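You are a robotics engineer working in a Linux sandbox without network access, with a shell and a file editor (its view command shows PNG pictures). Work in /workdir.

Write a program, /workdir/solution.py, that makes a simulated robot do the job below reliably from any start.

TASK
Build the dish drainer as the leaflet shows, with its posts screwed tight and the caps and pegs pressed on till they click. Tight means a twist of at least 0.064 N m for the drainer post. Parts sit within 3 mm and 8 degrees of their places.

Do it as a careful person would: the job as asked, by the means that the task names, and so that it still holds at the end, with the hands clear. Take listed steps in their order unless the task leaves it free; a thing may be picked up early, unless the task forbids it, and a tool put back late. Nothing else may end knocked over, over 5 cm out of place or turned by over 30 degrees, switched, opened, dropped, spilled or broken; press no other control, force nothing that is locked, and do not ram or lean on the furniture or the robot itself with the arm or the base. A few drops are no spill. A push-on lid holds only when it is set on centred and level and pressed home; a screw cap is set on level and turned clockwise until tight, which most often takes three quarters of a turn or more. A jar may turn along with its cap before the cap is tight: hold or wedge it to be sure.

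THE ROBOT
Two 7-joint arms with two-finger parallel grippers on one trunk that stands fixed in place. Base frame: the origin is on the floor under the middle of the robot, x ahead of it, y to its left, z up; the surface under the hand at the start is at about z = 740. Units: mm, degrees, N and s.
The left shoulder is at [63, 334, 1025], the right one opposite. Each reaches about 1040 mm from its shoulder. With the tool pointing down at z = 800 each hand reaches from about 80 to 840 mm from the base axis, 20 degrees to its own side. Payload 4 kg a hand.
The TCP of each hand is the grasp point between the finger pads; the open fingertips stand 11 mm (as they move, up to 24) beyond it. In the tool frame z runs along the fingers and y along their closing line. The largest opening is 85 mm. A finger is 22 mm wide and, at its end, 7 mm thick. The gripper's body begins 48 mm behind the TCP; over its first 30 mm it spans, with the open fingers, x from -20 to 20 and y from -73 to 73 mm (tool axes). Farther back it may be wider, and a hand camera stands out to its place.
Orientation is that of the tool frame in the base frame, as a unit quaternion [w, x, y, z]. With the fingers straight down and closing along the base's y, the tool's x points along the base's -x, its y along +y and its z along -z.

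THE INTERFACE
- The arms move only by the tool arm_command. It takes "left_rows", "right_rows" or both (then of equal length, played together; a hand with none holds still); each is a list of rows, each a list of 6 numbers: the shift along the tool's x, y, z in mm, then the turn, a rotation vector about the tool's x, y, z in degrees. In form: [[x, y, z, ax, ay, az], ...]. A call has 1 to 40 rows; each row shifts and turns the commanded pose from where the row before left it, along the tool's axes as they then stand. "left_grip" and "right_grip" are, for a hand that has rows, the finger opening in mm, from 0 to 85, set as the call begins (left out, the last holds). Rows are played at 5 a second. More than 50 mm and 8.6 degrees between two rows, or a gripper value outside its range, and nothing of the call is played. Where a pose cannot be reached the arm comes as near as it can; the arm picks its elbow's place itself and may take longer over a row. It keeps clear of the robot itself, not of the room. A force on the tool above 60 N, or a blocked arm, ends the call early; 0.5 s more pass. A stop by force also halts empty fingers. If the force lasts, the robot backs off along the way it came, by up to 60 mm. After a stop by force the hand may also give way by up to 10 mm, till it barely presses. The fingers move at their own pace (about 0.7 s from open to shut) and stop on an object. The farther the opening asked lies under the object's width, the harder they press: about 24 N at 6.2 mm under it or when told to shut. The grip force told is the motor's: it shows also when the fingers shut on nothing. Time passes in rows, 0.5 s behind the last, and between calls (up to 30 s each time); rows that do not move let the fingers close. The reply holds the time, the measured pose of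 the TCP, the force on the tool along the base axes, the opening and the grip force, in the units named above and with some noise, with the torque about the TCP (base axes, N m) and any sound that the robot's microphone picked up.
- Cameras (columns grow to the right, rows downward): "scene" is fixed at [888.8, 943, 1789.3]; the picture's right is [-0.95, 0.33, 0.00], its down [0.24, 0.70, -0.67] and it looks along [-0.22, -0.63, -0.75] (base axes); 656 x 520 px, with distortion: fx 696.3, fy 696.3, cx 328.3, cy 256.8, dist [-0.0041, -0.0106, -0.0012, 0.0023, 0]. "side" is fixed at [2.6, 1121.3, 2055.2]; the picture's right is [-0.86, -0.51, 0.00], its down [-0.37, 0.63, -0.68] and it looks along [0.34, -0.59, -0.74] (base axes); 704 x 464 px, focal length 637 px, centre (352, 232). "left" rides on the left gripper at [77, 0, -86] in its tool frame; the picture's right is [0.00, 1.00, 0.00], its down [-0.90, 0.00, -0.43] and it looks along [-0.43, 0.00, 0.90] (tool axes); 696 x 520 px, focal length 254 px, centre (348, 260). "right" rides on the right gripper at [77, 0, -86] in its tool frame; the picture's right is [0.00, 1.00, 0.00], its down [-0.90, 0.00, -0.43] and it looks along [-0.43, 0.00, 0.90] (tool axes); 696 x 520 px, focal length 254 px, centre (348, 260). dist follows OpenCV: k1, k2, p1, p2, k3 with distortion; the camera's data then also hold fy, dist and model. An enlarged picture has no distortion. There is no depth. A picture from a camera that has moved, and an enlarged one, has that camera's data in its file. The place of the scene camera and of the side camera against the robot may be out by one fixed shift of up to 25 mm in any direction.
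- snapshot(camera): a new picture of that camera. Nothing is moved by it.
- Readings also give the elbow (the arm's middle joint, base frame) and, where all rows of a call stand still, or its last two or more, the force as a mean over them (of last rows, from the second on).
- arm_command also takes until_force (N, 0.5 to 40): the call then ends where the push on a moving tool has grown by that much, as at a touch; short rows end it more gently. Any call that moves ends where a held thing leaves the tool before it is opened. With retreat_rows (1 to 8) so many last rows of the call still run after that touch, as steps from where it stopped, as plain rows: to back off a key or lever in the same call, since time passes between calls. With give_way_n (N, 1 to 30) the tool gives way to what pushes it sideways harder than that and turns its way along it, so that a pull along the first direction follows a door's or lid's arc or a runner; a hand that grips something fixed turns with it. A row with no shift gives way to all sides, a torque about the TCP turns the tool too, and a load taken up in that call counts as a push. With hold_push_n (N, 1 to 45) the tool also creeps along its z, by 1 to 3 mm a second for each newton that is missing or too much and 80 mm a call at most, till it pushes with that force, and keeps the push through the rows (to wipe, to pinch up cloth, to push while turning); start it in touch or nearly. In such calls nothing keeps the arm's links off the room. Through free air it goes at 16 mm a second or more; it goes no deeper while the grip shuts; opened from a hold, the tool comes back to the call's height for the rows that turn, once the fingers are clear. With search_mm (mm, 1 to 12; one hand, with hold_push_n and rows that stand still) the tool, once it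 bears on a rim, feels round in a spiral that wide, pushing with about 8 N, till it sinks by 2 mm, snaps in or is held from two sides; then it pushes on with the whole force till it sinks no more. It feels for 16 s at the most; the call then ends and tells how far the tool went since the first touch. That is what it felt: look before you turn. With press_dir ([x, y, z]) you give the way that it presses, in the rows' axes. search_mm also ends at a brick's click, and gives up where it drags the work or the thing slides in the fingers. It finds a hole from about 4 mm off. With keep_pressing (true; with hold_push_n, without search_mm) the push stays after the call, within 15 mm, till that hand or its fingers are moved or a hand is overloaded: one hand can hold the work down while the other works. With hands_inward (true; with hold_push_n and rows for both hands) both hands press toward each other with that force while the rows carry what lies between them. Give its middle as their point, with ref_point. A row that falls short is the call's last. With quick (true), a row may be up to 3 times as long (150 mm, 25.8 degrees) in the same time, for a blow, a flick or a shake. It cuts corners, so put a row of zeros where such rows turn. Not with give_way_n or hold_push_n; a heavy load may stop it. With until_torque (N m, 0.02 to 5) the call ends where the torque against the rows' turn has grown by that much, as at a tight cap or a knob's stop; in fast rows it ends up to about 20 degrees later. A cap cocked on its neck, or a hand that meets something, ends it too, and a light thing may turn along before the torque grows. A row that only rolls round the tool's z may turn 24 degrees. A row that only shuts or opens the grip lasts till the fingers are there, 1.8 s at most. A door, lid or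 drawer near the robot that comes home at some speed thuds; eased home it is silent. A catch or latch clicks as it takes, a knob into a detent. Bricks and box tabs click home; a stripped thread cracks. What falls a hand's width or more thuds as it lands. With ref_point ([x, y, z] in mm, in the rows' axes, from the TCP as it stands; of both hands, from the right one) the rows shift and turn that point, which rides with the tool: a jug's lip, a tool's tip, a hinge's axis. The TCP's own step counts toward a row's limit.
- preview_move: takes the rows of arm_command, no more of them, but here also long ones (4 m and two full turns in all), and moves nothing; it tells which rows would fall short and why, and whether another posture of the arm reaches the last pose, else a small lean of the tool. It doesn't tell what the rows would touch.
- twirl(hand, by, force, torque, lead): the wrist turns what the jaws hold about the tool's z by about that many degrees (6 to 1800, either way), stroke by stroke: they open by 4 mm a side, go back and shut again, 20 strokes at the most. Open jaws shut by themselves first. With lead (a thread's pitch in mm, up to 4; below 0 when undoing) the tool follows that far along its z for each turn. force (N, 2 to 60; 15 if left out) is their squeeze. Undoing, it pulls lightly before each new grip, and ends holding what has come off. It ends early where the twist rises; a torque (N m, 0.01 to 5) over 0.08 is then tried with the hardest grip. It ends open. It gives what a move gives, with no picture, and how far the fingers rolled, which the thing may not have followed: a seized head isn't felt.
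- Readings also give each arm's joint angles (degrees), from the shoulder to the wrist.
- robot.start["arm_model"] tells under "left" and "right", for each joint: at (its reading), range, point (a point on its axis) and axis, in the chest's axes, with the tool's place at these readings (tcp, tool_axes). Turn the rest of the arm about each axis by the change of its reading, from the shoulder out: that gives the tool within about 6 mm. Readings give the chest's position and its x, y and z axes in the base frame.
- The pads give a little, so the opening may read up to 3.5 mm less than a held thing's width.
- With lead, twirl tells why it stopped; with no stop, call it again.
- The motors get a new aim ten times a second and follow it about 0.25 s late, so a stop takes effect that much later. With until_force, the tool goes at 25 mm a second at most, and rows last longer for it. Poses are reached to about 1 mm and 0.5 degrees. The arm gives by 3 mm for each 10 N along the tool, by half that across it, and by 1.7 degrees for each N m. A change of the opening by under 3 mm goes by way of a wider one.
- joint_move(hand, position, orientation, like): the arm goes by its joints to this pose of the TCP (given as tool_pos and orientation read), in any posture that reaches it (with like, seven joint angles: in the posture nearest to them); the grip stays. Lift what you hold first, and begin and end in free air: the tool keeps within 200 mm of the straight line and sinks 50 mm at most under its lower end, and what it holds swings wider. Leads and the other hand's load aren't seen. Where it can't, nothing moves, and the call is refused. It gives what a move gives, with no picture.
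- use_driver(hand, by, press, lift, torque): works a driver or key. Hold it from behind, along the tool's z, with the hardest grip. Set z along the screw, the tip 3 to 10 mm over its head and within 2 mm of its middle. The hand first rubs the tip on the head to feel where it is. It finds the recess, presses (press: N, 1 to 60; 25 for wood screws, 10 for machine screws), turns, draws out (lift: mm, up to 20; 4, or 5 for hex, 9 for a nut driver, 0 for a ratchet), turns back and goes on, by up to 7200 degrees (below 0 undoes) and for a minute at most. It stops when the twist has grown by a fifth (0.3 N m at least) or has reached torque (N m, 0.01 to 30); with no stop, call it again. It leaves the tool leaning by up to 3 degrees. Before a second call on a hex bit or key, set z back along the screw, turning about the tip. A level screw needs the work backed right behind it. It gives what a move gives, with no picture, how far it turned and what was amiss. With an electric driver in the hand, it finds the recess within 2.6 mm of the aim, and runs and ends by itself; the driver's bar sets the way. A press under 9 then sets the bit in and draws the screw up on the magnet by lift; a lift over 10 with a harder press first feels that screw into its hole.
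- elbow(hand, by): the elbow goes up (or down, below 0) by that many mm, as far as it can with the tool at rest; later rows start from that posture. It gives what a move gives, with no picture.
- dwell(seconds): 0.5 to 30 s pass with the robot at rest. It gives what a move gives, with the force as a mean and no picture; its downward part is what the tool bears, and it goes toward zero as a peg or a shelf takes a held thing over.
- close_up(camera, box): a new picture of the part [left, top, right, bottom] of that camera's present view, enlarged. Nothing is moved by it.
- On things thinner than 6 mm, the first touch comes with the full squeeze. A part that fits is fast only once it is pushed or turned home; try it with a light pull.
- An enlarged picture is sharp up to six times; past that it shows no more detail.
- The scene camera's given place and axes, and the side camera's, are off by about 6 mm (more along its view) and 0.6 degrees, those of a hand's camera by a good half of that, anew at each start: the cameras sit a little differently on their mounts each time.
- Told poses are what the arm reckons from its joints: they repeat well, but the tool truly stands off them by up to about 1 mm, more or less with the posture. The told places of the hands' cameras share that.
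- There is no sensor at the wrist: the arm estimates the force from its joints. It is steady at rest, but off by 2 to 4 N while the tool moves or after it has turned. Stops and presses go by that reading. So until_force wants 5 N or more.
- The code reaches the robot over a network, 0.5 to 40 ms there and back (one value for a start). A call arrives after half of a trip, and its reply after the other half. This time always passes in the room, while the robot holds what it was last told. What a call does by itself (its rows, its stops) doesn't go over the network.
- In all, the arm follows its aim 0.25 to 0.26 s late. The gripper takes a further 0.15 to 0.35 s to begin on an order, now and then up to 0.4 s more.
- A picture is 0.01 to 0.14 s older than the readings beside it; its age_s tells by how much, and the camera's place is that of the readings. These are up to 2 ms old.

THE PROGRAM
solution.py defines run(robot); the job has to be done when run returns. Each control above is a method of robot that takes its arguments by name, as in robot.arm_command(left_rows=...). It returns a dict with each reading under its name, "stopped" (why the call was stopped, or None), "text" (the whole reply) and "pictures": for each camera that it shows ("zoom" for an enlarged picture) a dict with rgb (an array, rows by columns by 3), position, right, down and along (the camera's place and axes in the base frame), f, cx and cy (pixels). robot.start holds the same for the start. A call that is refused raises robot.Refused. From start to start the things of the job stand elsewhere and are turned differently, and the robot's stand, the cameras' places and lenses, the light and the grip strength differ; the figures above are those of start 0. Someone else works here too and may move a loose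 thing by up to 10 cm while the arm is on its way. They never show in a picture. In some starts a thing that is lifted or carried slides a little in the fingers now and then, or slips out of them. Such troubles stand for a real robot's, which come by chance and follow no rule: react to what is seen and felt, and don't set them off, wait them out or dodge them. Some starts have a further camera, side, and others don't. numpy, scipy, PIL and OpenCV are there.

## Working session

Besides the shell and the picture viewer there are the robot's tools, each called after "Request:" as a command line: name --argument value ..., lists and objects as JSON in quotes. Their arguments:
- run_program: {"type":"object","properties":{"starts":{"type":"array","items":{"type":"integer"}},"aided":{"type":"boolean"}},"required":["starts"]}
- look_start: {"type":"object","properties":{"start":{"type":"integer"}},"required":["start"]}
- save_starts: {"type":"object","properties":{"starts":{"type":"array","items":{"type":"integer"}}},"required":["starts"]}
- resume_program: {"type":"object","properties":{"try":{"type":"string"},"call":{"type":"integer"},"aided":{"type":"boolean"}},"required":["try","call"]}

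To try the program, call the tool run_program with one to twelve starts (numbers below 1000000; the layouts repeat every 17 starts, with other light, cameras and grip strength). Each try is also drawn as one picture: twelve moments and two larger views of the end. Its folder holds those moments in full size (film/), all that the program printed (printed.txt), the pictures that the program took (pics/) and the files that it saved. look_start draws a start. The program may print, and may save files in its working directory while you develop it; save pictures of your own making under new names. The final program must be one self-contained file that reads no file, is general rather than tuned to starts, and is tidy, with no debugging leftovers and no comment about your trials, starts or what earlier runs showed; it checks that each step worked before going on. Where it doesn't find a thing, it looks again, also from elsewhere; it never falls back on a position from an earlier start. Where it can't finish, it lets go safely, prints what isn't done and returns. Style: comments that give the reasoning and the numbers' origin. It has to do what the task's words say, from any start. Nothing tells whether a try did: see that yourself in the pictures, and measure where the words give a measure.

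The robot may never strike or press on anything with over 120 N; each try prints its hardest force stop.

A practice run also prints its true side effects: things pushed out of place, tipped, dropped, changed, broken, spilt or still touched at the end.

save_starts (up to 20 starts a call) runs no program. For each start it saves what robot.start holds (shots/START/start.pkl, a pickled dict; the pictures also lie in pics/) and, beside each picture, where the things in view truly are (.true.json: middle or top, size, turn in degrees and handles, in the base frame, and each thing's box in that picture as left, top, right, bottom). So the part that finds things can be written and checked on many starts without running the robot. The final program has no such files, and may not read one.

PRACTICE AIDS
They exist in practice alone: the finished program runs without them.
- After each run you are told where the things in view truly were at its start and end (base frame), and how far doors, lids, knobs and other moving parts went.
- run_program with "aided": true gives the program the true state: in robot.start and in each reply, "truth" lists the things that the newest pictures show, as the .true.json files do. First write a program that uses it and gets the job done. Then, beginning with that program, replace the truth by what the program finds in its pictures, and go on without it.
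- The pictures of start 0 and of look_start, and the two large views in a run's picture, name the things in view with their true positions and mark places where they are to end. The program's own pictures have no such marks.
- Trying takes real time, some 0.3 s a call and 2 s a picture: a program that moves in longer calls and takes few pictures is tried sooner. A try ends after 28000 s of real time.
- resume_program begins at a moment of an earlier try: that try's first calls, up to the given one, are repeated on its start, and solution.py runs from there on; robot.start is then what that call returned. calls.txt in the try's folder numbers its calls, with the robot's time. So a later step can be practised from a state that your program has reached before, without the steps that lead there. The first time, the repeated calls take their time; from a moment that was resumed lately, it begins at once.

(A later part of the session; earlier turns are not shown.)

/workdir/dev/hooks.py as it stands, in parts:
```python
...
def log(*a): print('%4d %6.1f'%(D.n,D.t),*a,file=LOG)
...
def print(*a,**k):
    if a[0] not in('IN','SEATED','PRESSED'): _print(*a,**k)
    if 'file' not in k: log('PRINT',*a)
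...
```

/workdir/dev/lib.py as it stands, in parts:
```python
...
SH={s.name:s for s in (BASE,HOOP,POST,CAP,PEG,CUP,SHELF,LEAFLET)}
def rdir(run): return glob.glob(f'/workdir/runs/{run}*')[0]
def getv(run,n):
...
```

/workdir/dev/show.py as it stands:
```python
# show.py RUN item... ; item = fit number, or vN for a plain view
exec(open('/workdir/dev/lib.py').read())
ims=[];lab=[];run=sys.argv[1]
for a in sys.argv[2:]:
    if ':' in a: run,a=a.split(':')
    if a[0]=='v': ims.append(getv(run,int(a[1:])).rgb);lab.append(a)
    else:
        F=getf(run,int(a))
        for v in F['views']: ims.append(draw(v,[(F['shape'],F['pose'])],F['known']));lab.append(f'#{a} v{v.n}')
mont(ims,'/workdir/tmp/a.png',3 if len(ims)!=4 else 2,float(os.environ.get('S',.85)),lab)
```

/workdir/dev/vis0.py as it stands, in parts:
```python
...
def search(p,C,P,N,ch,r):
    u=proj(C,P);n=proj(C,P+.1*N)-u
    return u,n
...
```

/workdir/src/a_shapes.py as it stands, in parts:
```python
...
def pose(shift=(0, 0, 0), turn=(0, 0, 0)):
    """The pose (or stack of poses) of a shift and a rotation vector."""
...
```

View /workdir/tmp/a.png

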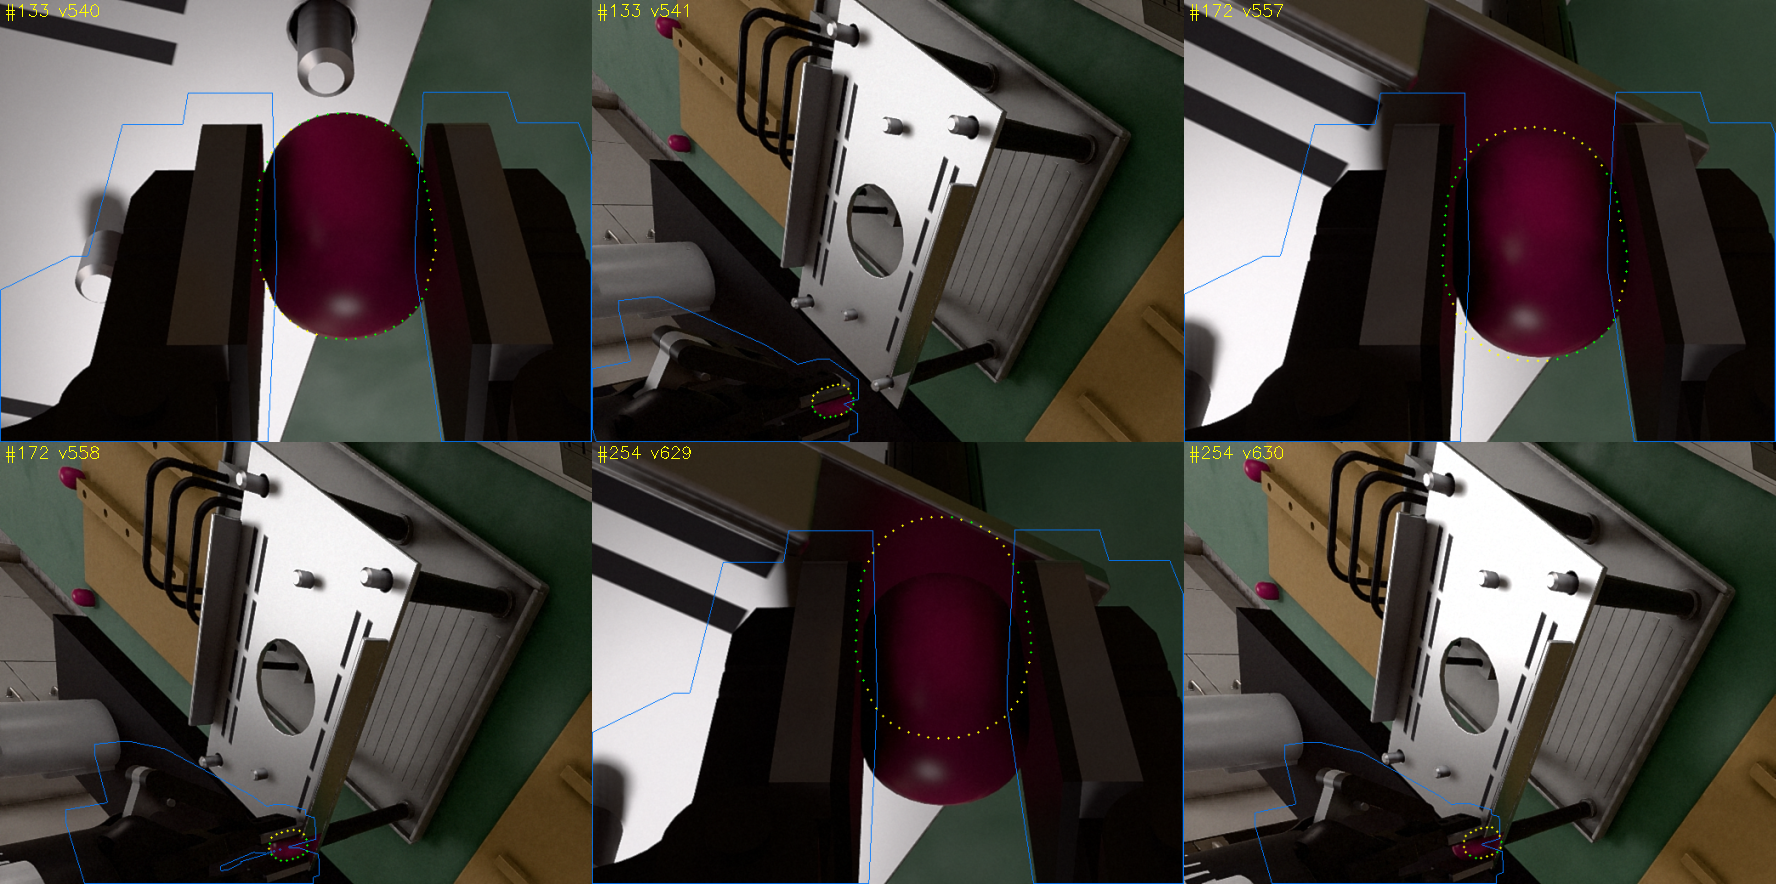

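```bash
cd /workdir && cat > dev/lg.py <<'E'
# lg.py RUN from to [a]  compact log
import sys,re,glob
run=glob.glob('/workdir/runs/'+sys.argv[1]+'*')[0];a,b=int(sys.argv[2]),int(sys.argv[3]);allm=len(sys.argv)>4
out=[];last=None
for l in open(run+'/log.txt'):
    l=l.rstrip();m=re.match(r'\s*(\d+)\s+([\d.]+) (.*)',l)
    if not m: continue
    n=int(m[1])
    if not a<=n<=b: continue
    r=m[3]
    if r.startswith('look'): continue
    if not allm and re.search(r'travel|mind_elbow|settle/',r) and '!!' not in r: continue
    r=re.sub(r'; the commanded pose.*?(got|one)','',r);r=r.replace('the force on the tool changed by as much as was asked','TOUCH').replace('np.float64','')
    r=re.sub(r' j7 \S+ ey \S+','',r) if not allm else r
    r=re.sub(r'stopped in row (\d+) \(\w+ hand\)',r'stop\1',r);r=re.sub(r'\[ +','[',r);r=re.sub(r' +',' ',r)
    f=re.match(r' ?fit#(\d+) (\S+) (\S+) (\[.*?\]) a([\d.]+)',r)
    if f:
        key=(f[2],f[3],f[4])
        if last and last[0]==key:
            if float(f[5])>last[1]: out[-1]='%d %s (+)'%(n,r);last=(key,float(f[5]))
            continue
        last=(key,float(f[5]))
        if f[2]=='base_in' and float(f[5])>.7 and not allm: last=None;continue
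    else: last=None
    out.append('%d %s'%(n,r))
print('\n'.join(x[:230] for x in out))
E
echo "--20 hoop"; python3 dev/lg.py 014_start20 196 232; echo "--20 peg"; python3 dev/lg.py 014_start20 893 1035 | head -50
```

```text
--20 hoop
196  fit#60 install hoop [195, 196] a0.93 n219 c [424.4 -9.8 791.2] lean 0.3 d [0.5 -0.2 -1. ] [-0.1 -0.1 -0. ]
196 PRINT SEATED hoop 0.93 [0.6 -1. 0.2]
196 ==== install hoop 4 real 677
202  fit#61 examine hoop [199, 202] a0.90 n275 c [404.2 325.2 787.6] lean 0.3 d [-1.2 -1. 0.6] [-0.6 -0.1 -0. ]
202 plan hoop True 0.0s ('left', (2.8), '[404.2 325.2 836.5] y180 t[0. 0.]', '[-0. 0. 88.5] [0. 180. 0.]')
205  fit#62 take hoop [205] a0.98 n138 c [405.9 325.6 788.5] lean 0.2 d [1.7 0.5 -0.2] [0.2 -0.1 0.1]
207 l lower/take 7 [406.6 326.3 835.9] y-180 t[0. -0.] F [-1.7, -1.0, -0.1] w 25.7 0.1
208 l set_fingers/take 1 {'left_grip': 0.0} [406. 325.5 835.9] y-180 t[0. -0.] F [-1.3, -0.6, -0.9] w 5.6 32.7
209 l take/install 5 [405.9 325.2 859.9] y-180 t[0. -0.] F [-1.3, -2.0, -0.2] w 5.6 32.3
213 l travel/move 10 [406.5 318.7 941.7] y-180 t[0. -0.] F [0.3, -0.4, 0.3] w 0.0 28.5 !! stop2: the held thing left the tool
213 PRINT Setback: the left hand stop2: the held thing left the tool.
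213 PRINT Setback: the hoop is not in the fingers.
214 l set_fingers/let_go 1 {'left_grip': 20.0} [406.5 318.3 941.8] y-180 t[0. -0.] F [-0.7, -2.8, -0.2] w 20.1 0.0
214 ==== install hoop 4 real 724
220  fit#63 examine hoop [217, 220] a0.92 n259 c [404. 323.4 787.5] lean 4.3 d [-1.8 4.6 -1.3] [4.2 -0.3 -0.1]
220 plan hoop True 0.0s ('left', (2.3), '[403.7 319.8 836.7] y-180 t[4. -0.]', '[-0. 0. 88.5] [0. 180. 0.]')
223  fit#64 take hoop [223] a0.95 n140 c [405.8 323.7 789. ] lean 4.0 d [1.7 0.3 -0.1] [-0.4 -0. 0. ]
225 l lower/take 7 [405.3 321.3 836.5] y-180 t[4. -0.] F [0.2, 0.6, 0.4] w 26.1 0.1
226 l set_fingers/take 1 {'left_grip': 0.0} [405.3 321.3 836.6] y-180 t[4. -0.] F [0.2, -0.6, 0.9] w 5.6 32.5
227 l take/install 5 [405.4 321.1 861.3] y-180 t[4. -0.] F [0.5, 1.4, 0.0] w 5.6 32.3
--20 peg
893  fit#490 install peg [892, 893] a0.99 n99 c [354.6 -138.9 907.5] lean 2.8 d [-2.5 0.7 0.2] [-1.6 -2.3 -0. ]
893 PRINT SEATED peg 0.99 [1.2 0.2 2.8]
893 ==== install peg 15 real 3101
927  fit#491 examine peg [924, 927] a0.56 n95 c [418.8 114.6 746.6] lean 90.3 d [-4.2 -1. 0.4] [2.2 1.4 0.5]
933  fit#492 examine peg [930, 933] a0.48 n87 c [437.5 115.2 755.1] lean 87.0 d [-1. -2.9 -1.1] [-0.4 -1.2 0. ]
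963  fit#493 examine peg [960, 963] a0.60 n109 c [430.7 114.2 747.4] lean 90.0 d [-2.4 0.9 -1.3] [-0. 2.2 -2. ]
969  fit#494 examine peg [966, 969] a0.46 n82 c [492.7 113.6 744.9] lean 83.4 d [-2.5 0.2 -4. ] [0.7 -5.4 0.4]
969 PRINT Setback: no peg was found.
969 ==== install peg 15 real 3258
973 l mind_elbow/travel elbow [430.5 475.2 1030.3] y90 t[0. 0.] F [-0.8, 0.2, -3.3] w 85.1 0.1 !! left hand out of reach, approached as far as the arm can: row 1
1000  fit#495 examine peg [997, 1000] a0.69 n71 c [227.7 -370.1 775.2] lean 2.0 d [-1. -0.4 -1.3] [-1.3 -0.1 0.6]
1000 plan peg True 0.1s ('left', (4.8), '[226.6 -369. 796.9] y136 t[-7. -7.]', '[1.6 0. 56.9] [-0. -170. -0.]')
1006 l travel/move 3 [224.9 -368.9 876.5] y136 t[-7. -7.] F [1.0, 0.0, -1.1] w 32.3 0.1 !! left hand out of reach, approached as far as the arm can: row 1 (row 1: the arm would meet the other arm; short by 26.0 mm and 0.0 degrees)
1007  fit#496 take peg [1007] a0.92 n40 c [227.7 -370.6 775.4] lean 0.2 d [-0. -0.5 0. ] [-0.1 0.1 -0. ]
1009 l lower/take 11 [227.4 -370.3 796.7] y136 t[-7. -7.] F [-0.7, -0.6, -0.2] w 32.3 0.1
1010 l set_fingers/take 1 {'left_grip': 0.0} [227.4 -370.3 796.6] y136 t[-7. -7.] F [-0.3, -0.4, -0.7] w 12.5 34.9
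1011 l take/install 5 [227. -370.2 821.1] y136 t[-7. -7.] F [1.0, -0.9, -0.5] w 12.5 34.7
1014 l travel/move 3 [227.2 -369.7 836.7] y136 t[-7. -7.] F [0.7, -1.1, -1.3] w 12.5 34.6 !! left hand out of reach, approached as far as the arm can: row 1 (row 1: the arm would meet the other arm; short by 14.0 mm and 0.0 degree
1015 l travel/move 12 [227.2 -369.7 836.5] y136 t[-7. -7.] F [0.4, -1.4, 0.3] w 12.5 35.2 !! left hand out of reach, approached as far as the arm can: row 1 (row 1: the arm would meet the other arm; short by 37.0 mm and 0.0 degree
1016 l travel/move elbow [227.2 -369.7 836.5] y136 t[-7. -7.] F [0.8, -1.2, -0.2] w 12.5 34.9 !! left hand out of reach, approached as far as the arm can: row 1
1017 l travel/move 2 [227.2 -369.7 836.4] y136 t[-7. -7.] F [1.2, -1.1, -0.7] w 12.5 34.5 !! left hand out of reach, approached as far as the arm can: row 1 (row 1: the arm would meet the other arm; short by 37.0 mm and 0.0 degree
1018 l travel/move 12 [227.2 -369.7 836.4] y136 t[-7. -7.] F [1.2, -0.7, -0.3] w 12.5 35.0 !! left hand out of reach, approached as far as the arm can: row 1 (row 1: the arm would meet the other arm; short by 37.0 mm and 0.0 degre
1019 l travel/move elbow [227.2 -369.7 836.5] y136 t[-7. -7.] F [0.9, -0.2, -0.4] w 12.5 34.7 !! left hand out of reach, approached as far as the arm can: row 1
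1020 l travel/move 2 [227.2 -369.7 836.5] y136 t[-7. -7.] F [0.6, 0.0, 0.0] w 12.5 34.5 !! left hand out of reach, approached as far as the arm can: row 1 (row 1: the arm would meet the other arm; short by 37.0 mm and 0.0 degrees)
1021 l travel/move 12 [227.2 -369.7 836.4] y136 t[-7. -7.] F [1.0, -0.2, -0.3] w 12.5 34.3 !! left hand out of reach, approached as far as the arm can: row 1 (row 1: the arm would meet the other arm; short by 37.0 mm and 0.0 degre
1022 l travel/move elbow [227.2 -369.7 836.4] y136 t[-7. -7.] F [0.9, -0.7, -0.1] w 12.5 35.2 !! left hand out of reach, approached as far as the arm can: row 1
1022 PRINT Setback: the left hand does not reach its goal.
1028 l lower/put_down 9 [251.8 -131.1 796.3] y-180 t[0. -10.] F [1.1, -0.4, 2.3] w 12.5 34.9
1029 l set_fingers/let_go 1 {'left_grip': 26.0} [251.5 -130.8 795.2] y-180 t[0. -10.] F [2.5, 0.1, -0.4] w 26.1 0.1
1030 l put_down/recover 4 [252.3 -130.8 836.2] y-180 t[0. -10.] F [1.8, -0.8, -0.5] w 26.1 0.1
1030 ==== install peg 15 real 3398
```

```bash
cd /workdir && for s in 17 20 24 33; do grep -A22 ' parts' runs/014_start$s/log.txt | grep 'peg\|cap \[\|base \[\|cup \|shelf \[' | cut -c1-120 | tr -s ' ' | tr '\n' ';'; echo; done; echo "--33"; python3 dev/lg.py 014_start33 235 262;  python3 dev/lg.py 014_start33 651 721 | head -30
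```

```text
 shelf [ 778.6 -267. 757.9] lean 3 ; cup [ 405.3 -242.9 784.2] lean 0 ; cap [437.1 241. 751.7] lean 1 ; cap [638.1 222.8 758.8] lean 1 ; cap [466. 450.1 759. ] lean 2 ; cap [640.3 499.7 751.1] lean 0 ; peg [ 459.9 -405.8 776.7] lean 0 ; peg [ 601.5 -492.8 775.5] lean 0 ; base [603.8 -0. 739.8] [ 0. 0. -11.] leaflet [806.9 29.8 743.8] [0.2 0.1 0.1] ['[-0.6 1. 1.8] [ 0. 0.1 -0.1];
 shelf [ 428.9 -344.5 767.3] lean 0 ; cup [ 542.2 -562.9 781.9] lean 0 ; cap [395.9 460.4 751.1] lean 1 ; cap [236.9 361.7 749.7] lean 0 ; cap [363. 359.1 758.3] lean 1 ; cap [492.8 209.2 758.2] lean 1 ; peg [ 339.8 -567.6 775.3] lean 0 ; base [424.1 -55.3 739.3] [ 0. 0. -89.6] leaflet [ 573.8 -140.3 745. ] [-0.1 0.3 3.2] ['[-4.5 0.3 5.8] [-0.3 -;
 shelf [ 411.6 -122.6 763.4] lean 9 ; cup [ 344.8 -386.1 783. ] lean 0 ; cap [428.5 249.2 751.5] lean 1 ; cap [315.9 573.2 753.3] lean 1 ; cap [631.1 523.1 752.5] lean 1 ; cap [567.7 527.6 752.9] lean 0 ; peg [ 408.6 -300.8 783.6] lean 0 ; peg [ 241.7 -128.4 775.6] lean 0 ; base [401.8 105.6 739.7] [ -0. -0. -177.7] leaflet [605.4 166.4 745.1] [-0. 0.1 -4.1] ['[-0.3 3.6 1.4] [-0.1 ;
 shelf [ 500.8 -319.8 768. ] lean 0 ; cup [ 777.9 -448.9 784.4] lean 0 ; cap [395.6 99.2 752.8] lean 1 ; cap [335.1 224.6 749. ] lean 1 ; cap [357.9 -4.3 753. ] lean 1 ; cap [461.5 156.6 754.1] lean 1 ; peg [370.5 -95.9 777.2] lean 0 ; peg [ 649.5 -271.1 776.7] lean 0 ; base [534.8 -20.1 740.9] [ -0. -0. -90.1] leaflet [699.9 -14.4 740.8] [-0.1 0.3 -0.6] ['[-2.4 -0.9 6.1] [-0.1 0.1;
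--33
239  fit#71 look_at_held hoop [238, 239] a0.94 n124 c [535.4 -7.5 833.2] lean 0.4 d [0.1 0.2 0.5] [-0. 0.3 -0.4]
241 l lower/insert 9 [535.6 -6.8 840.2] y180 t[0. -0.] F [0.3, 0.3, -2.6] w 5.5 24.2
242 l press/insert 10 {'hold_push_n': 12} [536.5 -8.9 838.8] y180 t[-0. -0.] F [-2.8, 2.4, 11.3] w 5.5 24.4
242 PRINT IN hoop [3.1 -2. 0.6] False 0
243 l set_fingers/let_go 1 {'left_grip': 20.0} [536.4 -8.8 838.9] y180 t[-0. -0.] F [0.6, 2.7, -2.2] w 20.0 0.0
244 l install/install 5 [536. -6.9 874.4] y180 t[-0. 0.] F [-0.4, 1.9, -2.0] w 20.0 0.0
247  fit#74 install hoop [246, 247] a0.97 n201 c [535.8 -8. 793.2] lean 2.3 d [0.6 -1.1 -0. ] [2.2 0.3 -0. ]
247 PRINT SEATED hoop 0.97 [0.6 -0. 2.3]
247 ==== install post 5 real 876
253  fit#75 examine post [250, 253] a0.96 n95 c [625.6 206.4 812.4] lean 0.3 d [0.5 -0.3 -0.6] [0.2 -0.2 0.7]
253 plan post True 0.1s ('left', (2.4), '[625.6 206.4 859. ] y-133 t[-0. 0.]', '[-0. 0. 111.] [0. 180. 0.]')
256  fit#76 take post [256] a0.98 n60 c [624.9 206.5 812. ] lean 0.1 d [-0.7 0. 0. ] [-0.1 0. -0. ]
257 l lower/take 11 [625.4 206.7 858.9] y-133 t[0. 0.] F [-0.5, 0.8, -0.8] w 33.6 0.1
258 l set_fingers/take 1 {'left_grip': 0.0} [625.3 206.5 858.8] y-133 t[0. 0.] F [-0.5, 0.9, -0.9] w 13.9 26.7
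259 l take/install 5 [625.2 206.7 883.8] y-133 t[0. 0.] F [0.5, -0.7, -0.4] w 8.1 5.1
259 PRINT Setback: the post is not in the fingers.
259 PRINT Setback: the post is not in the fingers.
260 l set_fingers/let_go 1 {'left_grip': 28.0} [625.3 206.7 882.5] y-133 t[0. 0.] F [0.8, -1.1, 0.2] w 28.4 0.1
260 ==== install post 5 real 903
651 r press/insert 10 {'hold_push_n': 30} [622.9 -161.6 897.9] y-180 t[0. -8.] F [-9.1, -2.0, 30.6] w 18.0 26.3 !! heard: snap
654  fit#286 look_at_held cap [653, 654] a0.34 n29 c [625.9 -162. 884.3] lean 0.5 d [0.8 -0.2 -8.4] [0.2 -13.4 -0.3] (+)
654 PRINT Setback: the cap is not seen in the fingers.
654 PRINT Setback: held like this, the cap does not get to its place.
655 r set_fingers/let_go 1 {'right_grip': 33.0} [622.9 -161.7 897.9] y-180 t[0. -8.] F [-0.3, 0.9, 1.8] w 33.6 0.0
655 ==== install cap 11 real 2434
663  fit#297 examine cap [659, 663] a0.16 n13 c [618.7 -161. 751.7] lean 89.9 d [0.8 0.9 -0.1] [0. -0.1 -0.8] (+)
709  fit#317 examine cap [706, 709] a1.00 n79 c [460.8 154.7 750.1] lean 90.5 d [-0.2 -2.5 0.9] [0.7 0.6 27.6] (+)
709 plan cap True 0.6s None
709 plan cap False 0.6s None
709 plan cap False 0.6s None
709 plan cap False 0.6s None
709 plan cap False 0.6s None
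709 plan cap False 0.6s None
709 plan cap False 0.6s None
709 plan cap False 0.6s None
709 plan cap False 0.6s None
709 plan cap False 0.6s None
709 plan cap False 0.6s None
709 plan cap False 0.6s None
709 plan cap False 0.6s None
709 plan cap False 0.6s None
709 plan cap False 0.6s None
709 plan cap False 0.6s None
709 plan cap False 0.6s None
709 plan cap False 0.6s None
709 plan cap False 0.6s None
709 plan cap False 0.6s None
709 plan cap False 0.6s None
709 plan cap False 0.6s None
```

```bash
cd /workdir && echo "--17"; python3 dev/lg.py 014_start17 533 632 | head -40;  echo "--24"; python3 dev/lg.py 014_start24 522 585 | head -40
```

```text
--17
533  fit#116 install shelf [532, 533] a0.99 n338 c [685.9 -20. 879.3] lean 0.1 d [-0.6 0.1 1.8] [0. -0.1 0.1]
533 PRINT SEATED shelf 0.99 [0.5 1.8 0.1]
533 ==== install cap 10 real 2027
539  fit#117 examine cap [536, 539] a1.00 n72 c [637.7 223.2 758.9] lean 1.2 d [-0.4 0.3 0.1] [-0.9 1.4 0.1]
539 plan cap True 0.7s ('right', (7.3), '[634.2 217.1 777.4] y-120 t[17. -10.]', '[7. 0. 29.4] [-0. -160. -0.]')
544  fit#131 take cap [544] a0.86 n35 c [637.8 222.8 758.9] lean 0.0 d [0. -0.3 0. ] [0. 0. -0.]
546 r lower/take 7 [633.7 217. 776.5] y-121 t[17. -10.] F [-0.7, -0.1, -0.6] w 38.9 0.1
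547 r set_fingers/take 1 {'right_grip': 0.0} [633.7 217. 776.5] y-121 t[17. -10.] F [-0.1, 0.9, -0.2] w 19.6 25.7
548 r take/install 5 [634. 217.3 801.3] y-121 t[17. -10.] F [-1.0, -0.2, -0.8] w 19.6 25.3
556  fit#141 look_at_held cap [555, 556] a0.64 n52 c [716.7 -115.9 919.2] lean 6.7 d [-4.2 0.7 1.9] [6. -26.8 -0. ] (+)
560  fit#150 look_at_held cap [559, 560] a0.57 n45 c [716.5 -115.6 902.7] lean 0.4 d [-1.6 0.3 0.1] [-0.9 -12.1 -0.1] (+)
564 r lower/insert 9 [712.2 -119.5 912.2] y-116 t[13. -12.] F [2.2, -0.6, 1.2] w 19.6 25.5 !! stop8: TOUCH
565 r press/insert 10 {'hold_push_n': 30} [714.5 -118. 899.3] y-116 t[14. -13.] F [-4.2, -3.5, 28.1] w 18.0 25.5
565 PRINT IN cap [4. -2.5 1.1] False 0
566 r insert/install 5 [714.1 -118. 899.7] y-116 t[13. -12.] F [3.9, -0.3, 0.5] w 18.0 26.1
569  fit#169 look_at_held cap [568, 569] a0.48 n36 c [717.2 -116.7 883.1] lean 29.6 d [1.4 -0.2 -1.8] [-3.1 -0.1 -0.5] (+)
572 r mind_elbow/travel elbow [711.5 -125.3 934.4] y-114 t[42. -22.] F [1.3, 0.8, 0.8] w 18.0 25.8 !! right hand out of reach, approached as far as the arm can: row 1
576  fit#174 look_at_held cap [575, 576] a0.54 n44 c [714.4 -118.2 909.1] lean 11.1 d [2.7 -0.6 -6.1] [-2.2 11. -0.3] (+)
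576 PRINT Setback: held like this, the cap does not get to its place.
576 PRINT Setback: held like this, the cap does not get to its place.
577 r set_fingers/let_go 1 {'right_grip': 33.0} [710.8 -125.1 916.5] y-114 t[42. -22.] F [0.2, -2.6, 2.4] w 33.1 0.0 !! heard: thud
577 ==== install cap 10 real 2166
584  fit#184 examine cap [581, 584] a0.00 n0 c [714.4 -118.2 752.4] lean 11.1 d [0. 0. 0.] [-0. 0. 0.]
599  fit#198 examine cap [596, 599] a0.98 n80 c [789. -21. 747.2] lean 88.0 d [0.4 0.6 -3.3] [1.5 -1.3 -1. ]
599 plan cap True 0.4s None
599 plan cap False 0.3s None
599 plan cap False 0.3s None
599 plan cap False 0.3s None
599 plan cap False 0.3s None
599 plan cap False 0.3s None
599 plan cap False 0.3s None
599 plan cap False 0.3s None
599 plan cap False 0.3s None
599 plan cap False 0.3s None
599 plan cap False 0.3s None
599 plan cap False 0.3s None
599 plan cap False 0.3s None
599 plan cap False 0.3s None
599 plan cap False 0.3s None
599 plan cap False 0.3s None
--24
522  fit#112 install shelf [521, 522] a0.98 n557 c [310.4 102.7 879.5] lean 0.1 d [-0. -0.8 2.6] [0.1 0.1 -0. ]
522 PRINT SEATED shelf 0.98 [0.7 2.6 0.1]
522 ==== install cap 10 real 1846
530  fit#113 examine cap [527, 530] a0.99 n69 c [427.9 249.1 750.8] lean 0.8 d [-0.5 -0. -0.7] [0.3 -0.8 0. ]
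530 plan cap True 0.1s ('left', (2.0), '[427.9 249.1 766.8] y91 t[0. 0.]', '[-0. 0. 26.8] [0. 180. 0.]')
534  fit#127 take cap [534] a1.00 n47 c [428.1 249.3 750.9] lean 0.0 d [0.2 0.2 0. ] [-0. -0. 0.]
536 l lower/take 7 [428.2 249. 766.6] y91 t[0. 0.] F [0.7, -1.2, 0.7] w 39.7 0.0
537 l set_fingers/take 1 {'left_grip': 0.0} [428.1 248.7 766.4] y91 t[0. -0.] F [0.8, -0.3, 0.6] w 19.1 43.9
538 l take/install 5 [428.3 248.5 790.4] y91 t[0. -0.] F [0.0, -1.0, -0.2] w 19.1 44.4
546  fit#138 look_at_held cap [545, 546] a0.44 n38 c [259.3 191.4 918.9] lean 9.8 d [-3.1 0.9 -7. ] [7.7 -24. -1.2] (+)
546 PRINT Setback: the cap is not seen in the fingers.
551 l lower/put_down 9 [444.8 -73.9 766.9] y45 t[0. -0.] F [-0.6, 0.1, -0.4] w 19.1 43.5
552 l set_fingers/let_go 1 {'left_grip': 33.0} [444.8 -73.9 766.9] y45 t[0. -0.] F [-0.9, -0.2, -0.8] w 32.8 0.0
553 l put_down/recover 4 [444.8 -74.6 807.2] y45 t[0. -0.] F [0.9, 0.7, -1.0] w 32.8 0.0
553 ==== install cap 10 real 1936
560  fit#141 examine cap [557, 560] a0.98 n68 c [445.4 -73.8 751.3] lean 0.4 d [0.5 -0.1 0.1] [0.6 -0.2 0.1]
560 plan cap True 0.1s ('left', (1.7), '[445.4 -73.8 766.8] y60 t[0. -0.]', '[-0. 0. 26.8] [0. 180. 0.]')
564  fit#155 take cap [564] a1.00 n48 c [445.3 -73.8 750.9] lean 0.0 d [-0.2 0. -0. ] [0. 0. -0.]
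566 l lower/take 7 [445.2 -73.8 766.5] y60 t[-0. 0.] F [0.8, -1.1, 1.1] w 39.1 0.2
567 l set_fingers/take 1 {'left_grip': 0.0} [445.4 -73.8 767.6] y59 t[-0. 0.] F [-0.1, -0.9, 0.4] w 18.3 43.8
568 l take/install 5 [445.6 -74.1 791.6] y59 t[-0. -0.] F [1.3, -0.2, 0.0] w 18.3 44.0
576  fit#161 look_at_held cap [575, 576] a0.46 n39 c [260.2 190.4 920.3] lean 0.9 d [-1.4 0. 1.5] [0.7 -11.3 0.1] (+)
580 l lower/insert 9 [259.6 189. 911. ] y62 t[1. -0.] F [0.6, 1.0, 0.6] w 18.3 44.2 !! stop6: TOUCH
581 l press/insert 10 {'hold_push_n': 8, 'search_mm': 4} [259.5 189.6 899.8] y62 t[1. -0.] F [1.4, -0.2, 1.9] w 18.0 43.7 !! the left tool went since the first touch: [-0.2, 0.6, -11.2] | heard: snap | stop10: it sank and bears ag
582 l press/insert 10 {'hold_push_n': 30} [259.6 189.5 899.6] y62 t[1. -0.] F [-4.2, 2.3, 27.6] w 18.0 43.5
585  fit#174 look_at_held cap [584, 585] a0.32 n25 c [258.7 187.8 878.7] lean 7.2 d [1.7 -0.1 3.8] [0.5 -4.9 0.6] (+)
585 PRINT Setback: the cap is not seen in the fingers.
```

```bash
cd /workdir && sed -n '563,568p' runs/014_start17/calls.txt | cut -c1-400; grep -h -A3 'press/' runs/014_start20/log.txt | grep -v 'PRINT\|look\|fit#\|^--' | sed 's/ j7.*//' | cut -c1-150 | tr -s ' ' | head -60
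```

```text
563 906.3 s arm_command
564 908.4 s arm_command
565 910.9 s arm_command
566 912.4 s arm_command
567 912.4 s snapshot
568 912.5 s close_up
 98 149.2 l press/insert 10 {'hold_push_n': 12} [424. 83.5 837.8] y-180 t[0. 0.] F [-1.0, -0.3, 10.9] w 5.6 32.7
 99 150.8 l set_fingers/let_go 1 {'left_grip': 20.0} [423.9 83.6 837.8] y-179 t[0. 0.] F [-0.7, -0.2, 0.3] w 20.1 0.1
 100 152.3 l install/install 5 [423.6 84.4 877.6] y-180 t[0. 0.] F [-0.1, -0.9, 0.6] w 20.1 0.1
 129 183.4 l press/insert 10 {'hold_push_n': 12} [424. 51.8 835.6] y-180 t[ 0. -0.] F [-2.2, 0.2, 10.7] w 5.6 33.0
 130 184.9 l set_fingers/let_go 1 {'left_grip': 20.0} [423.8 51.8 835.7] y-180 t[ 0. -0.] F [1.4, 0.6, -0.3] w 20.1 0.1
 131 186.5 l install/install 5 [423.4 51.9 875. ] y-180 t[ 0. -0.] F [1.0, -0.1, -1.0] w 20.1 0.1
 160 219.2 l press/insert 10 {'hold_push_n': 12} [425.3 18.5 840.1] y-180 t[1. 0.] F [-3.5, 0.0, 11.9] w 5.6 32.2
 161 220.9 l set_fingers/let_go 1 {'left_grip': 20.0} [425.2 18.6 840.1] y-180 t[1. 0.] F [-0.5, -0.6, -2.4] w 20.1 0.1
 162 222.4 l install/install 5 [424.9 20.2 878.5] y-180 t[1. 0.] F [-0.9, -0.7, -1.1] w 20.1 0.1
 191 253.7 l press/insert 10 {'hold_push_n': 12} [426. -11.5 839.6] y-180 t[-0. -0.] F [-2.1, 0.3, 11.7] w 5.6 32.4
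 192 255.1 l set_fingers/let_go 1 {'left_grip': 20.0} [425.9 -11.5 839.6] y-180 t[ 0. -0.] F [0.1, -0.1, -0.2] w 20.1 0.1
 193 256.6 l install/install 5 [425.6 -10.2 879.4] y-180 t[ 0. -0.] F [-0.8, 0.4, -0.3] w 20.1 0.1
 238 305.5 l press/insert 10 {'hold_push_n': 12} [426.6 -42.7 840.3] y-180 t[1. 0.] F [-0.4, 0.5, 11.6] w 5.6 32.8
 239 307.0 l set_fingers/let_go 1 {'left_grip': 20.0} [426.3 -42.7 840.3] y-180 t[1. 0.] F [0.6, -0.8, -0.1] w 20.1 0.2
 240 308.6 l install/install 5 [426.4 -42.2 879.1] y-180 t[2. 0.] F [1.8, -0.1, -0.5] w 20.1 0.2
 268 352.8 l press/insert 10 {'hold_push_n': 8, 'search_mm': 4} [ 338.7 -192.6 871. ] y165 t[-0. 0.] F [1.3, 0.4, 5.9] w 13.9 34.6
 269 355.3 l press/insert 10 {'hold_push_n': 8} [ 338.7 -192.6 871. ] y165 t[-0. 0.] F [1.6, 0.9, 7.3] w 13.9 34.8
 333 467.5 l press/insert 10 {'hold_push_n': 8} [ 510.6 -191.3 872.7] y180 t[ -0. -10.] F [-0.5, 3.7, 7.0] w 13.9 34.6
 334 469.1 l set_fingers/let_go 1 {'left_grip': 28.0} [ 510.7 -191.3 872.7] y180 t[ -0. -10.] F [-1.7, 1.0, 1.2] w 27.7 0.0
 335 470.2 l travel/move 2 [ 510.1 -191.6 923.8] y180 t[ -0. -10.] F [-1.3, 0.8, 2.4] w 27.7 0.1
 392 581.6 l press/insert 10 {'hold_push_n': 8} [335.9 -93.4 871.3] y165 t[0. 0.] F [0.3, 0.8, 6.2] w 13.9 34.7
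 393 583.2 l set_fingers/let_go 1 {'left_grip': 28.0} [335.8 -93.4 871.4] y165 t[0. 0.] F [0.8, -1.3, -0.9] w 27.7 0.1
 394 584.4 l travel/move 2 [335.3 -93.4 923. ] y165 t[ 0. -0.] F [-0.3, -1.5, -2.1] w 27.7 0.1
 451 689.4 l press/insert 10 {'hold_push_n': 8} [511.7 -92.5 871.6] y165 t[-0. 0.] F [-4.4, 1.3, 7.5] w 13.9 34.8
 452 690.9 l set_fingers/let_go 1 {'left_grip': 28.0} [511.6 -92.5 871.6] y165 t[-0. 0.] F [-2.3, -0.5, 0.7] w 27.7 0.1
 453 692.1 l travel/move 2 [511.8 -93. 921.4] y165 t[0. 0.] F [-0.9, -0.4, -0.2] w 27.7 0.1
 513 799.5 r press/insert 10 {'hold_push_n': 5} [ 422.6 -205.3 898.1] y180 t[ 1. -0.] F [-1.3, 0.5, 3.4] w 2.6 30.1
 514 800.9 r set_fingers/let_go 1 {'right_grip': 17.0} [ 422.4 -205.3 898.2] y180 t[ 1. -0.] F [-0.5, -0.5, -0.6] w 16.8 0.1
 515 802.4 r install/install 5 [ 421.7 -204.8 941.6] y180 t[ 1. -0.] F [-0.8, 0.4, -1.5] w 16.8 0.1
 554 838.7 l press/insert 10 {'hold_push_n': 8, 'search_mm': 4} [ 334.9 -189.8 898.3] y120 t[-2. -1.] F [-1.4, 1.1, 3.3] w 19.5 34.7
 555 841.2 l press/insert 10 {'hold_push_n': 30} [ 335.4 -190.5 896. ] y120 t[-3. -1.] F [-3.6, 7.6, 29.9] w 19.5 34.8
 589 878.5 l press/insert 10 {'hold_push_n': 8, 'search_mm': 4} [ 333.4 -188.9 898.9] y105 t[-1. 0.] F [-1.5, -1.0, -1.0] w 19.5 34.7
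 590 881.0 l press/insert 10 {'hold_push_n': 30} [ 333.7 -189.6 895.7] y105 t[-1. -0.] F [-6.5, 8.0, 30.1] w 19.1 34.6
 626 920.3 l press/insert 10 {'hold_push_n': 8, 'search_mm': 4} [ 332. -189.6 897.9] y118 t[2. 1.] F [-0.8, 1.7, -1.6] w 19.1 35.1
 627 922.8 l press/insert 10 {'hold_push_n': 30} [ 332.6 -190.5 895.6] y118 t[1. 0.] F [-5.2, 7.8, 28.7] w 18.5 35.0
 677 967.5 l press/insert 10 {'hold_push_n': 8, 'search_mm': 4} [ 332.4 -189.5 898.5] y119 t[2. 1.] F [0.7, 0.7, 0.5] w 18.2 34.8
 678 970.0 l press/insert 10 {'hold_push_n': 30} [ 332.4 -189.6 897.2] y119 t[2. 1.] F [-6.7, 9.0, 30.2] w 18.2 35.0
 690 983.2 l press/press_home 10 {'hold_push_n': 42} [ 332.6 -188.4 916.5] y119 t[-1. -0.] F [-7.4, 7.4, 41.0] w 0.0 25.0
 691 985.0 l press_home/install 6 {'left_grip': 40.0} [ 333.7 -188.1 936.4] y119 t[1. 0.] F [0.4, -2.1, -0.3] w 39.9 0.0
 718 1020.2 l press/insert 10 {'hold_push_n': 8, 'search_mm': 4} [ 512.6 -173.8 904.1] y-106 t[-40. 11.] F [3.4, 0.6, 1.5] w 18.5 35.5
 719 1022.8 l press/insert 10 {'hold_push_n': 30} [ 512.8 -174.1 896.9] y-107 t[-42. 11.] F [-5.9, 9.5, 30.3] w 18.5 35.1
 753 1062.3 l press/insert 10 {'hold_push_n': 30} [ 504.9 -191.5 897.5] y177 t[ 1. -11.] F [-8.1, 7.4, 30.6] w 19.1 34.4
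 754 1064.4 l set_fingers/let_go 1 {'left_grip': 33.0} [ 504.8 -191.4 897.5] y177 t[ 1. -11.] F [-0.1, -2.1, 0.7] w 33.3 0.0
 755 1066.0 l install/install 5 [ 505.1 -192.1 921.3] y177 t[ 2. -10.] F [-0.3, -1.2, 0.6] w 33.3 0.1
 765 1082.8 r press/press_home 10 {'hold_push_n': 42} [ 507.9 -190.7 917. ] y-135 t[ 0. -1.] F [-7.5, 0.0, 40.8] w 0.0 24.7
 766 1084.5 r press_home/install 6 {'right_grip': 40.0} [ 506.8 -190.3 941. ] y-136 t[-0. 1.] F [0.8, 1.5, -0.7] w 39.9 0.1
 803 1125.8 r press/insert 10 {'hold_push_n': 30} [330.6 -93.1 897.8] y-121 t[10. -4.] F [-5.1, -6.1, 30.6] w 19.5 34.6
 804 1127.8 r set_fingers/let_go 1 {'right_grip': 33.0} [331. -93.1 899. ] y-121 t[10. -4.] F [0.5, -1.8, -1.1] w 33.7 0.0
 805 1129.3 r install/install 5 [331.5 -93.4 930. ] y-121 t[10. -3.] F [-0.6, -1.5, -1.3] w 33.7 0.1
 811 1137.9 r press/press_home 10 {'hold_push_n': 42} [332.6 -90. 917. ] y-106 t[-0. -1.] F [-6.9, -7.3, 41.1] w 0.0 24.8
 812 1139.6 r press_home/install 6 {'right_grip': 40.0} [331.7 -90.6 944.4] y-106 t[0. 0.] F [-0.9, -0.9, -2.4] w 39.9 0.0
 841 1173.9 l press/insert 10 {'hold_push_n': 30} [508.9 -92.6 896.2] y104 t[-2. 0.] F [-8.7, 5.4, 30.5] w 19.1 34.7
 842 1175.9 l set_fingers/let_go 1 {'left_grip': 33.0} [509.4 -92.6 896.4] y104 t[-2. 0.] F [-0.7, 0.1, 0.8] w 33.3 0.1
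 843 1177.4 l install/install 5 [508.9 -91.7 920.6] y104 t[-2. 1.] F [-1.2, 1.0, 0.6] w 33.3 0.1
 851 1188.1 l press/press_home 10 {'hold_push_n': 42} [509.5 -92. 916.7] y105 t[-1. -1.] F [-11.9, 10.5, 42.1] w 0.0 25.2
 852 1189.8 l press_home/install 6 {'left_grip': 40.0} [509.2 -92.3 932.9] y104 t[1. 1.] F [-0.8, -2.5, -1.4] w 39.9 0.0
 881 1222.8 r press/insert 10 {'hold_push_n': 30} [ 356.2 -139.6 928.6] y-135 t[ 0. -0.] F [-6.3, -4.2, 29.3] w 12.5 35.0
 882 1224.4 r set_fingers/let_go 1 {'right_grip': 26.0} [ 356.8 -139.8 928. ] y-135 t[ 0. -0.] F [0.9, -0.3, 0.0] w 26.1 0.0
 883 1225.9 r install/install 5 [ 356.3 -139.8 960.3] y-135 t[-0. -0.] F [-0.7, -0.9, -0.9] w 26.1 0.1
 889 1235.2 r press/press_home 10 {'hold_push_n': 42} [ 360.1 -136.3 967.3] y-135 t[ 1. -1.] F [-2.3, -3.1, 41.4] w 0.0 24.9
```

```bash
cd /workdir && python3 dev/lg.py 014_start20 208 214 a | cut -c1-170; sed -n '209,214p' runs/014_start20/calls.txt; python3 dev/lg.py 014_start33 259 275 | cut -c1-170; cat runs/014_start20/printed.txt | head -30
```

```text
208 l set_fingers/take 1 {'left_grip': 0.0} [406. 325.5 835.9] y-180 t[0. -0.] F [-1.3, -0.6, -0.9] w 5.6 32.7 j7 42 ey 183
209 l take/install 5 [405.9 325.2 859.9] y-180 t[0. -0.] F [-1.3, -2.0, -0.2] w 5.6 32.3 j7 39 ey 182
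210 r travel/park 4 [348.6 -449.1 1020.4] y180 t[0. -0.] F [0.5, 3.3, 6.1] w 85.1 0.0 j7 25 ey -334
211 r travel/park 3 [350.4 -450.1 1020.6] y180 t[-0. 0.] F [1.7, 2.5, 6.6] w 85.1 0.0 j7 24 ey -334
212 l travel/move 3 [406.3 325.6 941.7] y-180 t[0. -0.] F [-0.9, 0.4, -1.3] w 0.0 27.7 j7 28 ey 202
213 l travel/move 10 [406.5 318.7 941.7] y-180 t[0. -0.] F [0.3, -0.4, 0.3] w 0.0 28.5 j7 26 ey 202 !! stop2: the held thing left the tool
213 PRINT Setback: the left hand stop2: the held thing left the tool.
213 PRINT Setback: the hoop is not in the fingers.
214 l set_fingers/let_go 1 {'left_grip': 20.0} [406.5 318.3 941.8] y-180 t[0. -0.] F [-0.7, -2.8, -0.2] w 20.1 0.0 j7 26 ey 202
214 ==== install hoop 4 real 724
209 270.4 s arm_command
210 271.8 s arm_command
211 272.9 s arm_command
212 274.1 s arm_command
213 274.9 s arm_command
214 276.0 s arm_command
259 l take/install 5 [625.2 206.7 883.8] y-133 t[0. 0.] F [0.5, -0.7, -0.4] w 8.1 5.1
259 PRINT Setback: the post is not in the fingers.
259 PRINT Setback: the post is not in the fingers.
260 l set_fingers/let_go 1 {'left_grip': 28.0} [625.3 206.7 882.5] y-133 t[0. 0.] F [0.8, -1.1, 0.2] w 28.4 0.1
260 ==== install post 5 real 903
267  fit#77 examine post [264, 267] a0.93 n88 c [625. 207.1 813.4] lean 0.4 d [0.1 0.8 -9.6] [-0. -0.2 -0.4]
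267 plan post True 0.1s ('left', (2.0), '[625. 207.1 859. ] y-133 t[-0. 0.]', '[-0. 0. 111.] [0. 180. 0.]')
270  fit#78 take post [270] a0.96 n60 c [625. 206.9 812. ] lean 0.1 d [-0. -0.2 0. ] [-0.1 0.1 0. ]
271 l lower/take 11 [624.2 207. 858.5] y-133 t[-0. 0.] F [1.3, -0.5, 0.5] w 33.9 0.0
272 l set_fingers/take 1 {'left_grip': 0.0} [624.2 207. 858.4] y-133 t[-0. 0.] F [1.3, -0.4, 0.7] w 13.9 27.1
273 l take/install 5 [624.4 207.2 882.4] y-133 t[-0. 0.] F [0.3, -0.5, -1.3] w 13.9 26.5
Setback: the left hand stopped in row 2 (left hand): the held thing left the tool; the commanded pose is now the measured one.
Setback: the hoop is not in the fingers.
Setback: the cap is not seen in the fingers.
Setback: the cap is not seen in the fingers.
Setback: the cap is not seen in the fingers.
Setback: the cap is not seen in the fingers.
Setback: no peg was found.
Setback: the left hand does not reach its goal.
end t 1488 real 3608 calls 1105
```

```bash
cd /workdir && python3 dev/show.py 014_start33 v706 v709 v712 014_start20:v924 v963 v997 && cat dev/t15.py
```

```text
exec(open('/workdir/dev/t14.py').read().split("for s in map")[0])
for s in (4,7,14,16):
  for t in truth(s):
    if 'cap' in t['name'] and t['tilt']>45:
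        S=pickle.load(open(f'tmp/bench{s}.pkl','rb'));b=Bench(None);b.table,b.ground,b.base,b.leaflet=S['table'],S['ground'],S['base'],S['leaflet']
        b.loose=[Part(SH[n],T) for n,T in S['loose'] if n in('peg','cup')];b.fitted=[(st.shape,x) for st in STEPS[:3] for x in st.seats]
        j=Job.__new__(Job);j.arms=A();j.bench=b;print(s,t['centre'],t['yaw'],t['size']);out=[]
        for yaw in range(0,360,45) if s==16 else (0,):
            T=pose(t['centre'])@spin(yaw)@pose(turn=(0,90,0))@pose(-CAP.middle);T=CAP.set_down(T,740 if t['centre'][2]<754 else 748);part=Part(CAP,T);goal=b.base@STEPS[3].seats[2];t0=time.time()
            try:
                m=j.plan(part,goal);o='%s %.1f g%d w%d %s'%(m.hand[0],m.cost,m.gap,m.grip.width,tl(m.pick))
                if m.goal is not goal: o+=' RELAY l%.0f'%(lean_of(m.goal))
                else: o+=' >'+tl(plan_place(m.hand,m.pick,part.shape,inverse(m.pick)@part.pose,m.grip.width,[goal],b.terrain(part),True))
            except Setback as e: o='FAIL'
            out.append('%d: %s %.0fs'%(yaw,o,time.time()-t0))
        print('   ',' | '.join(out))
```

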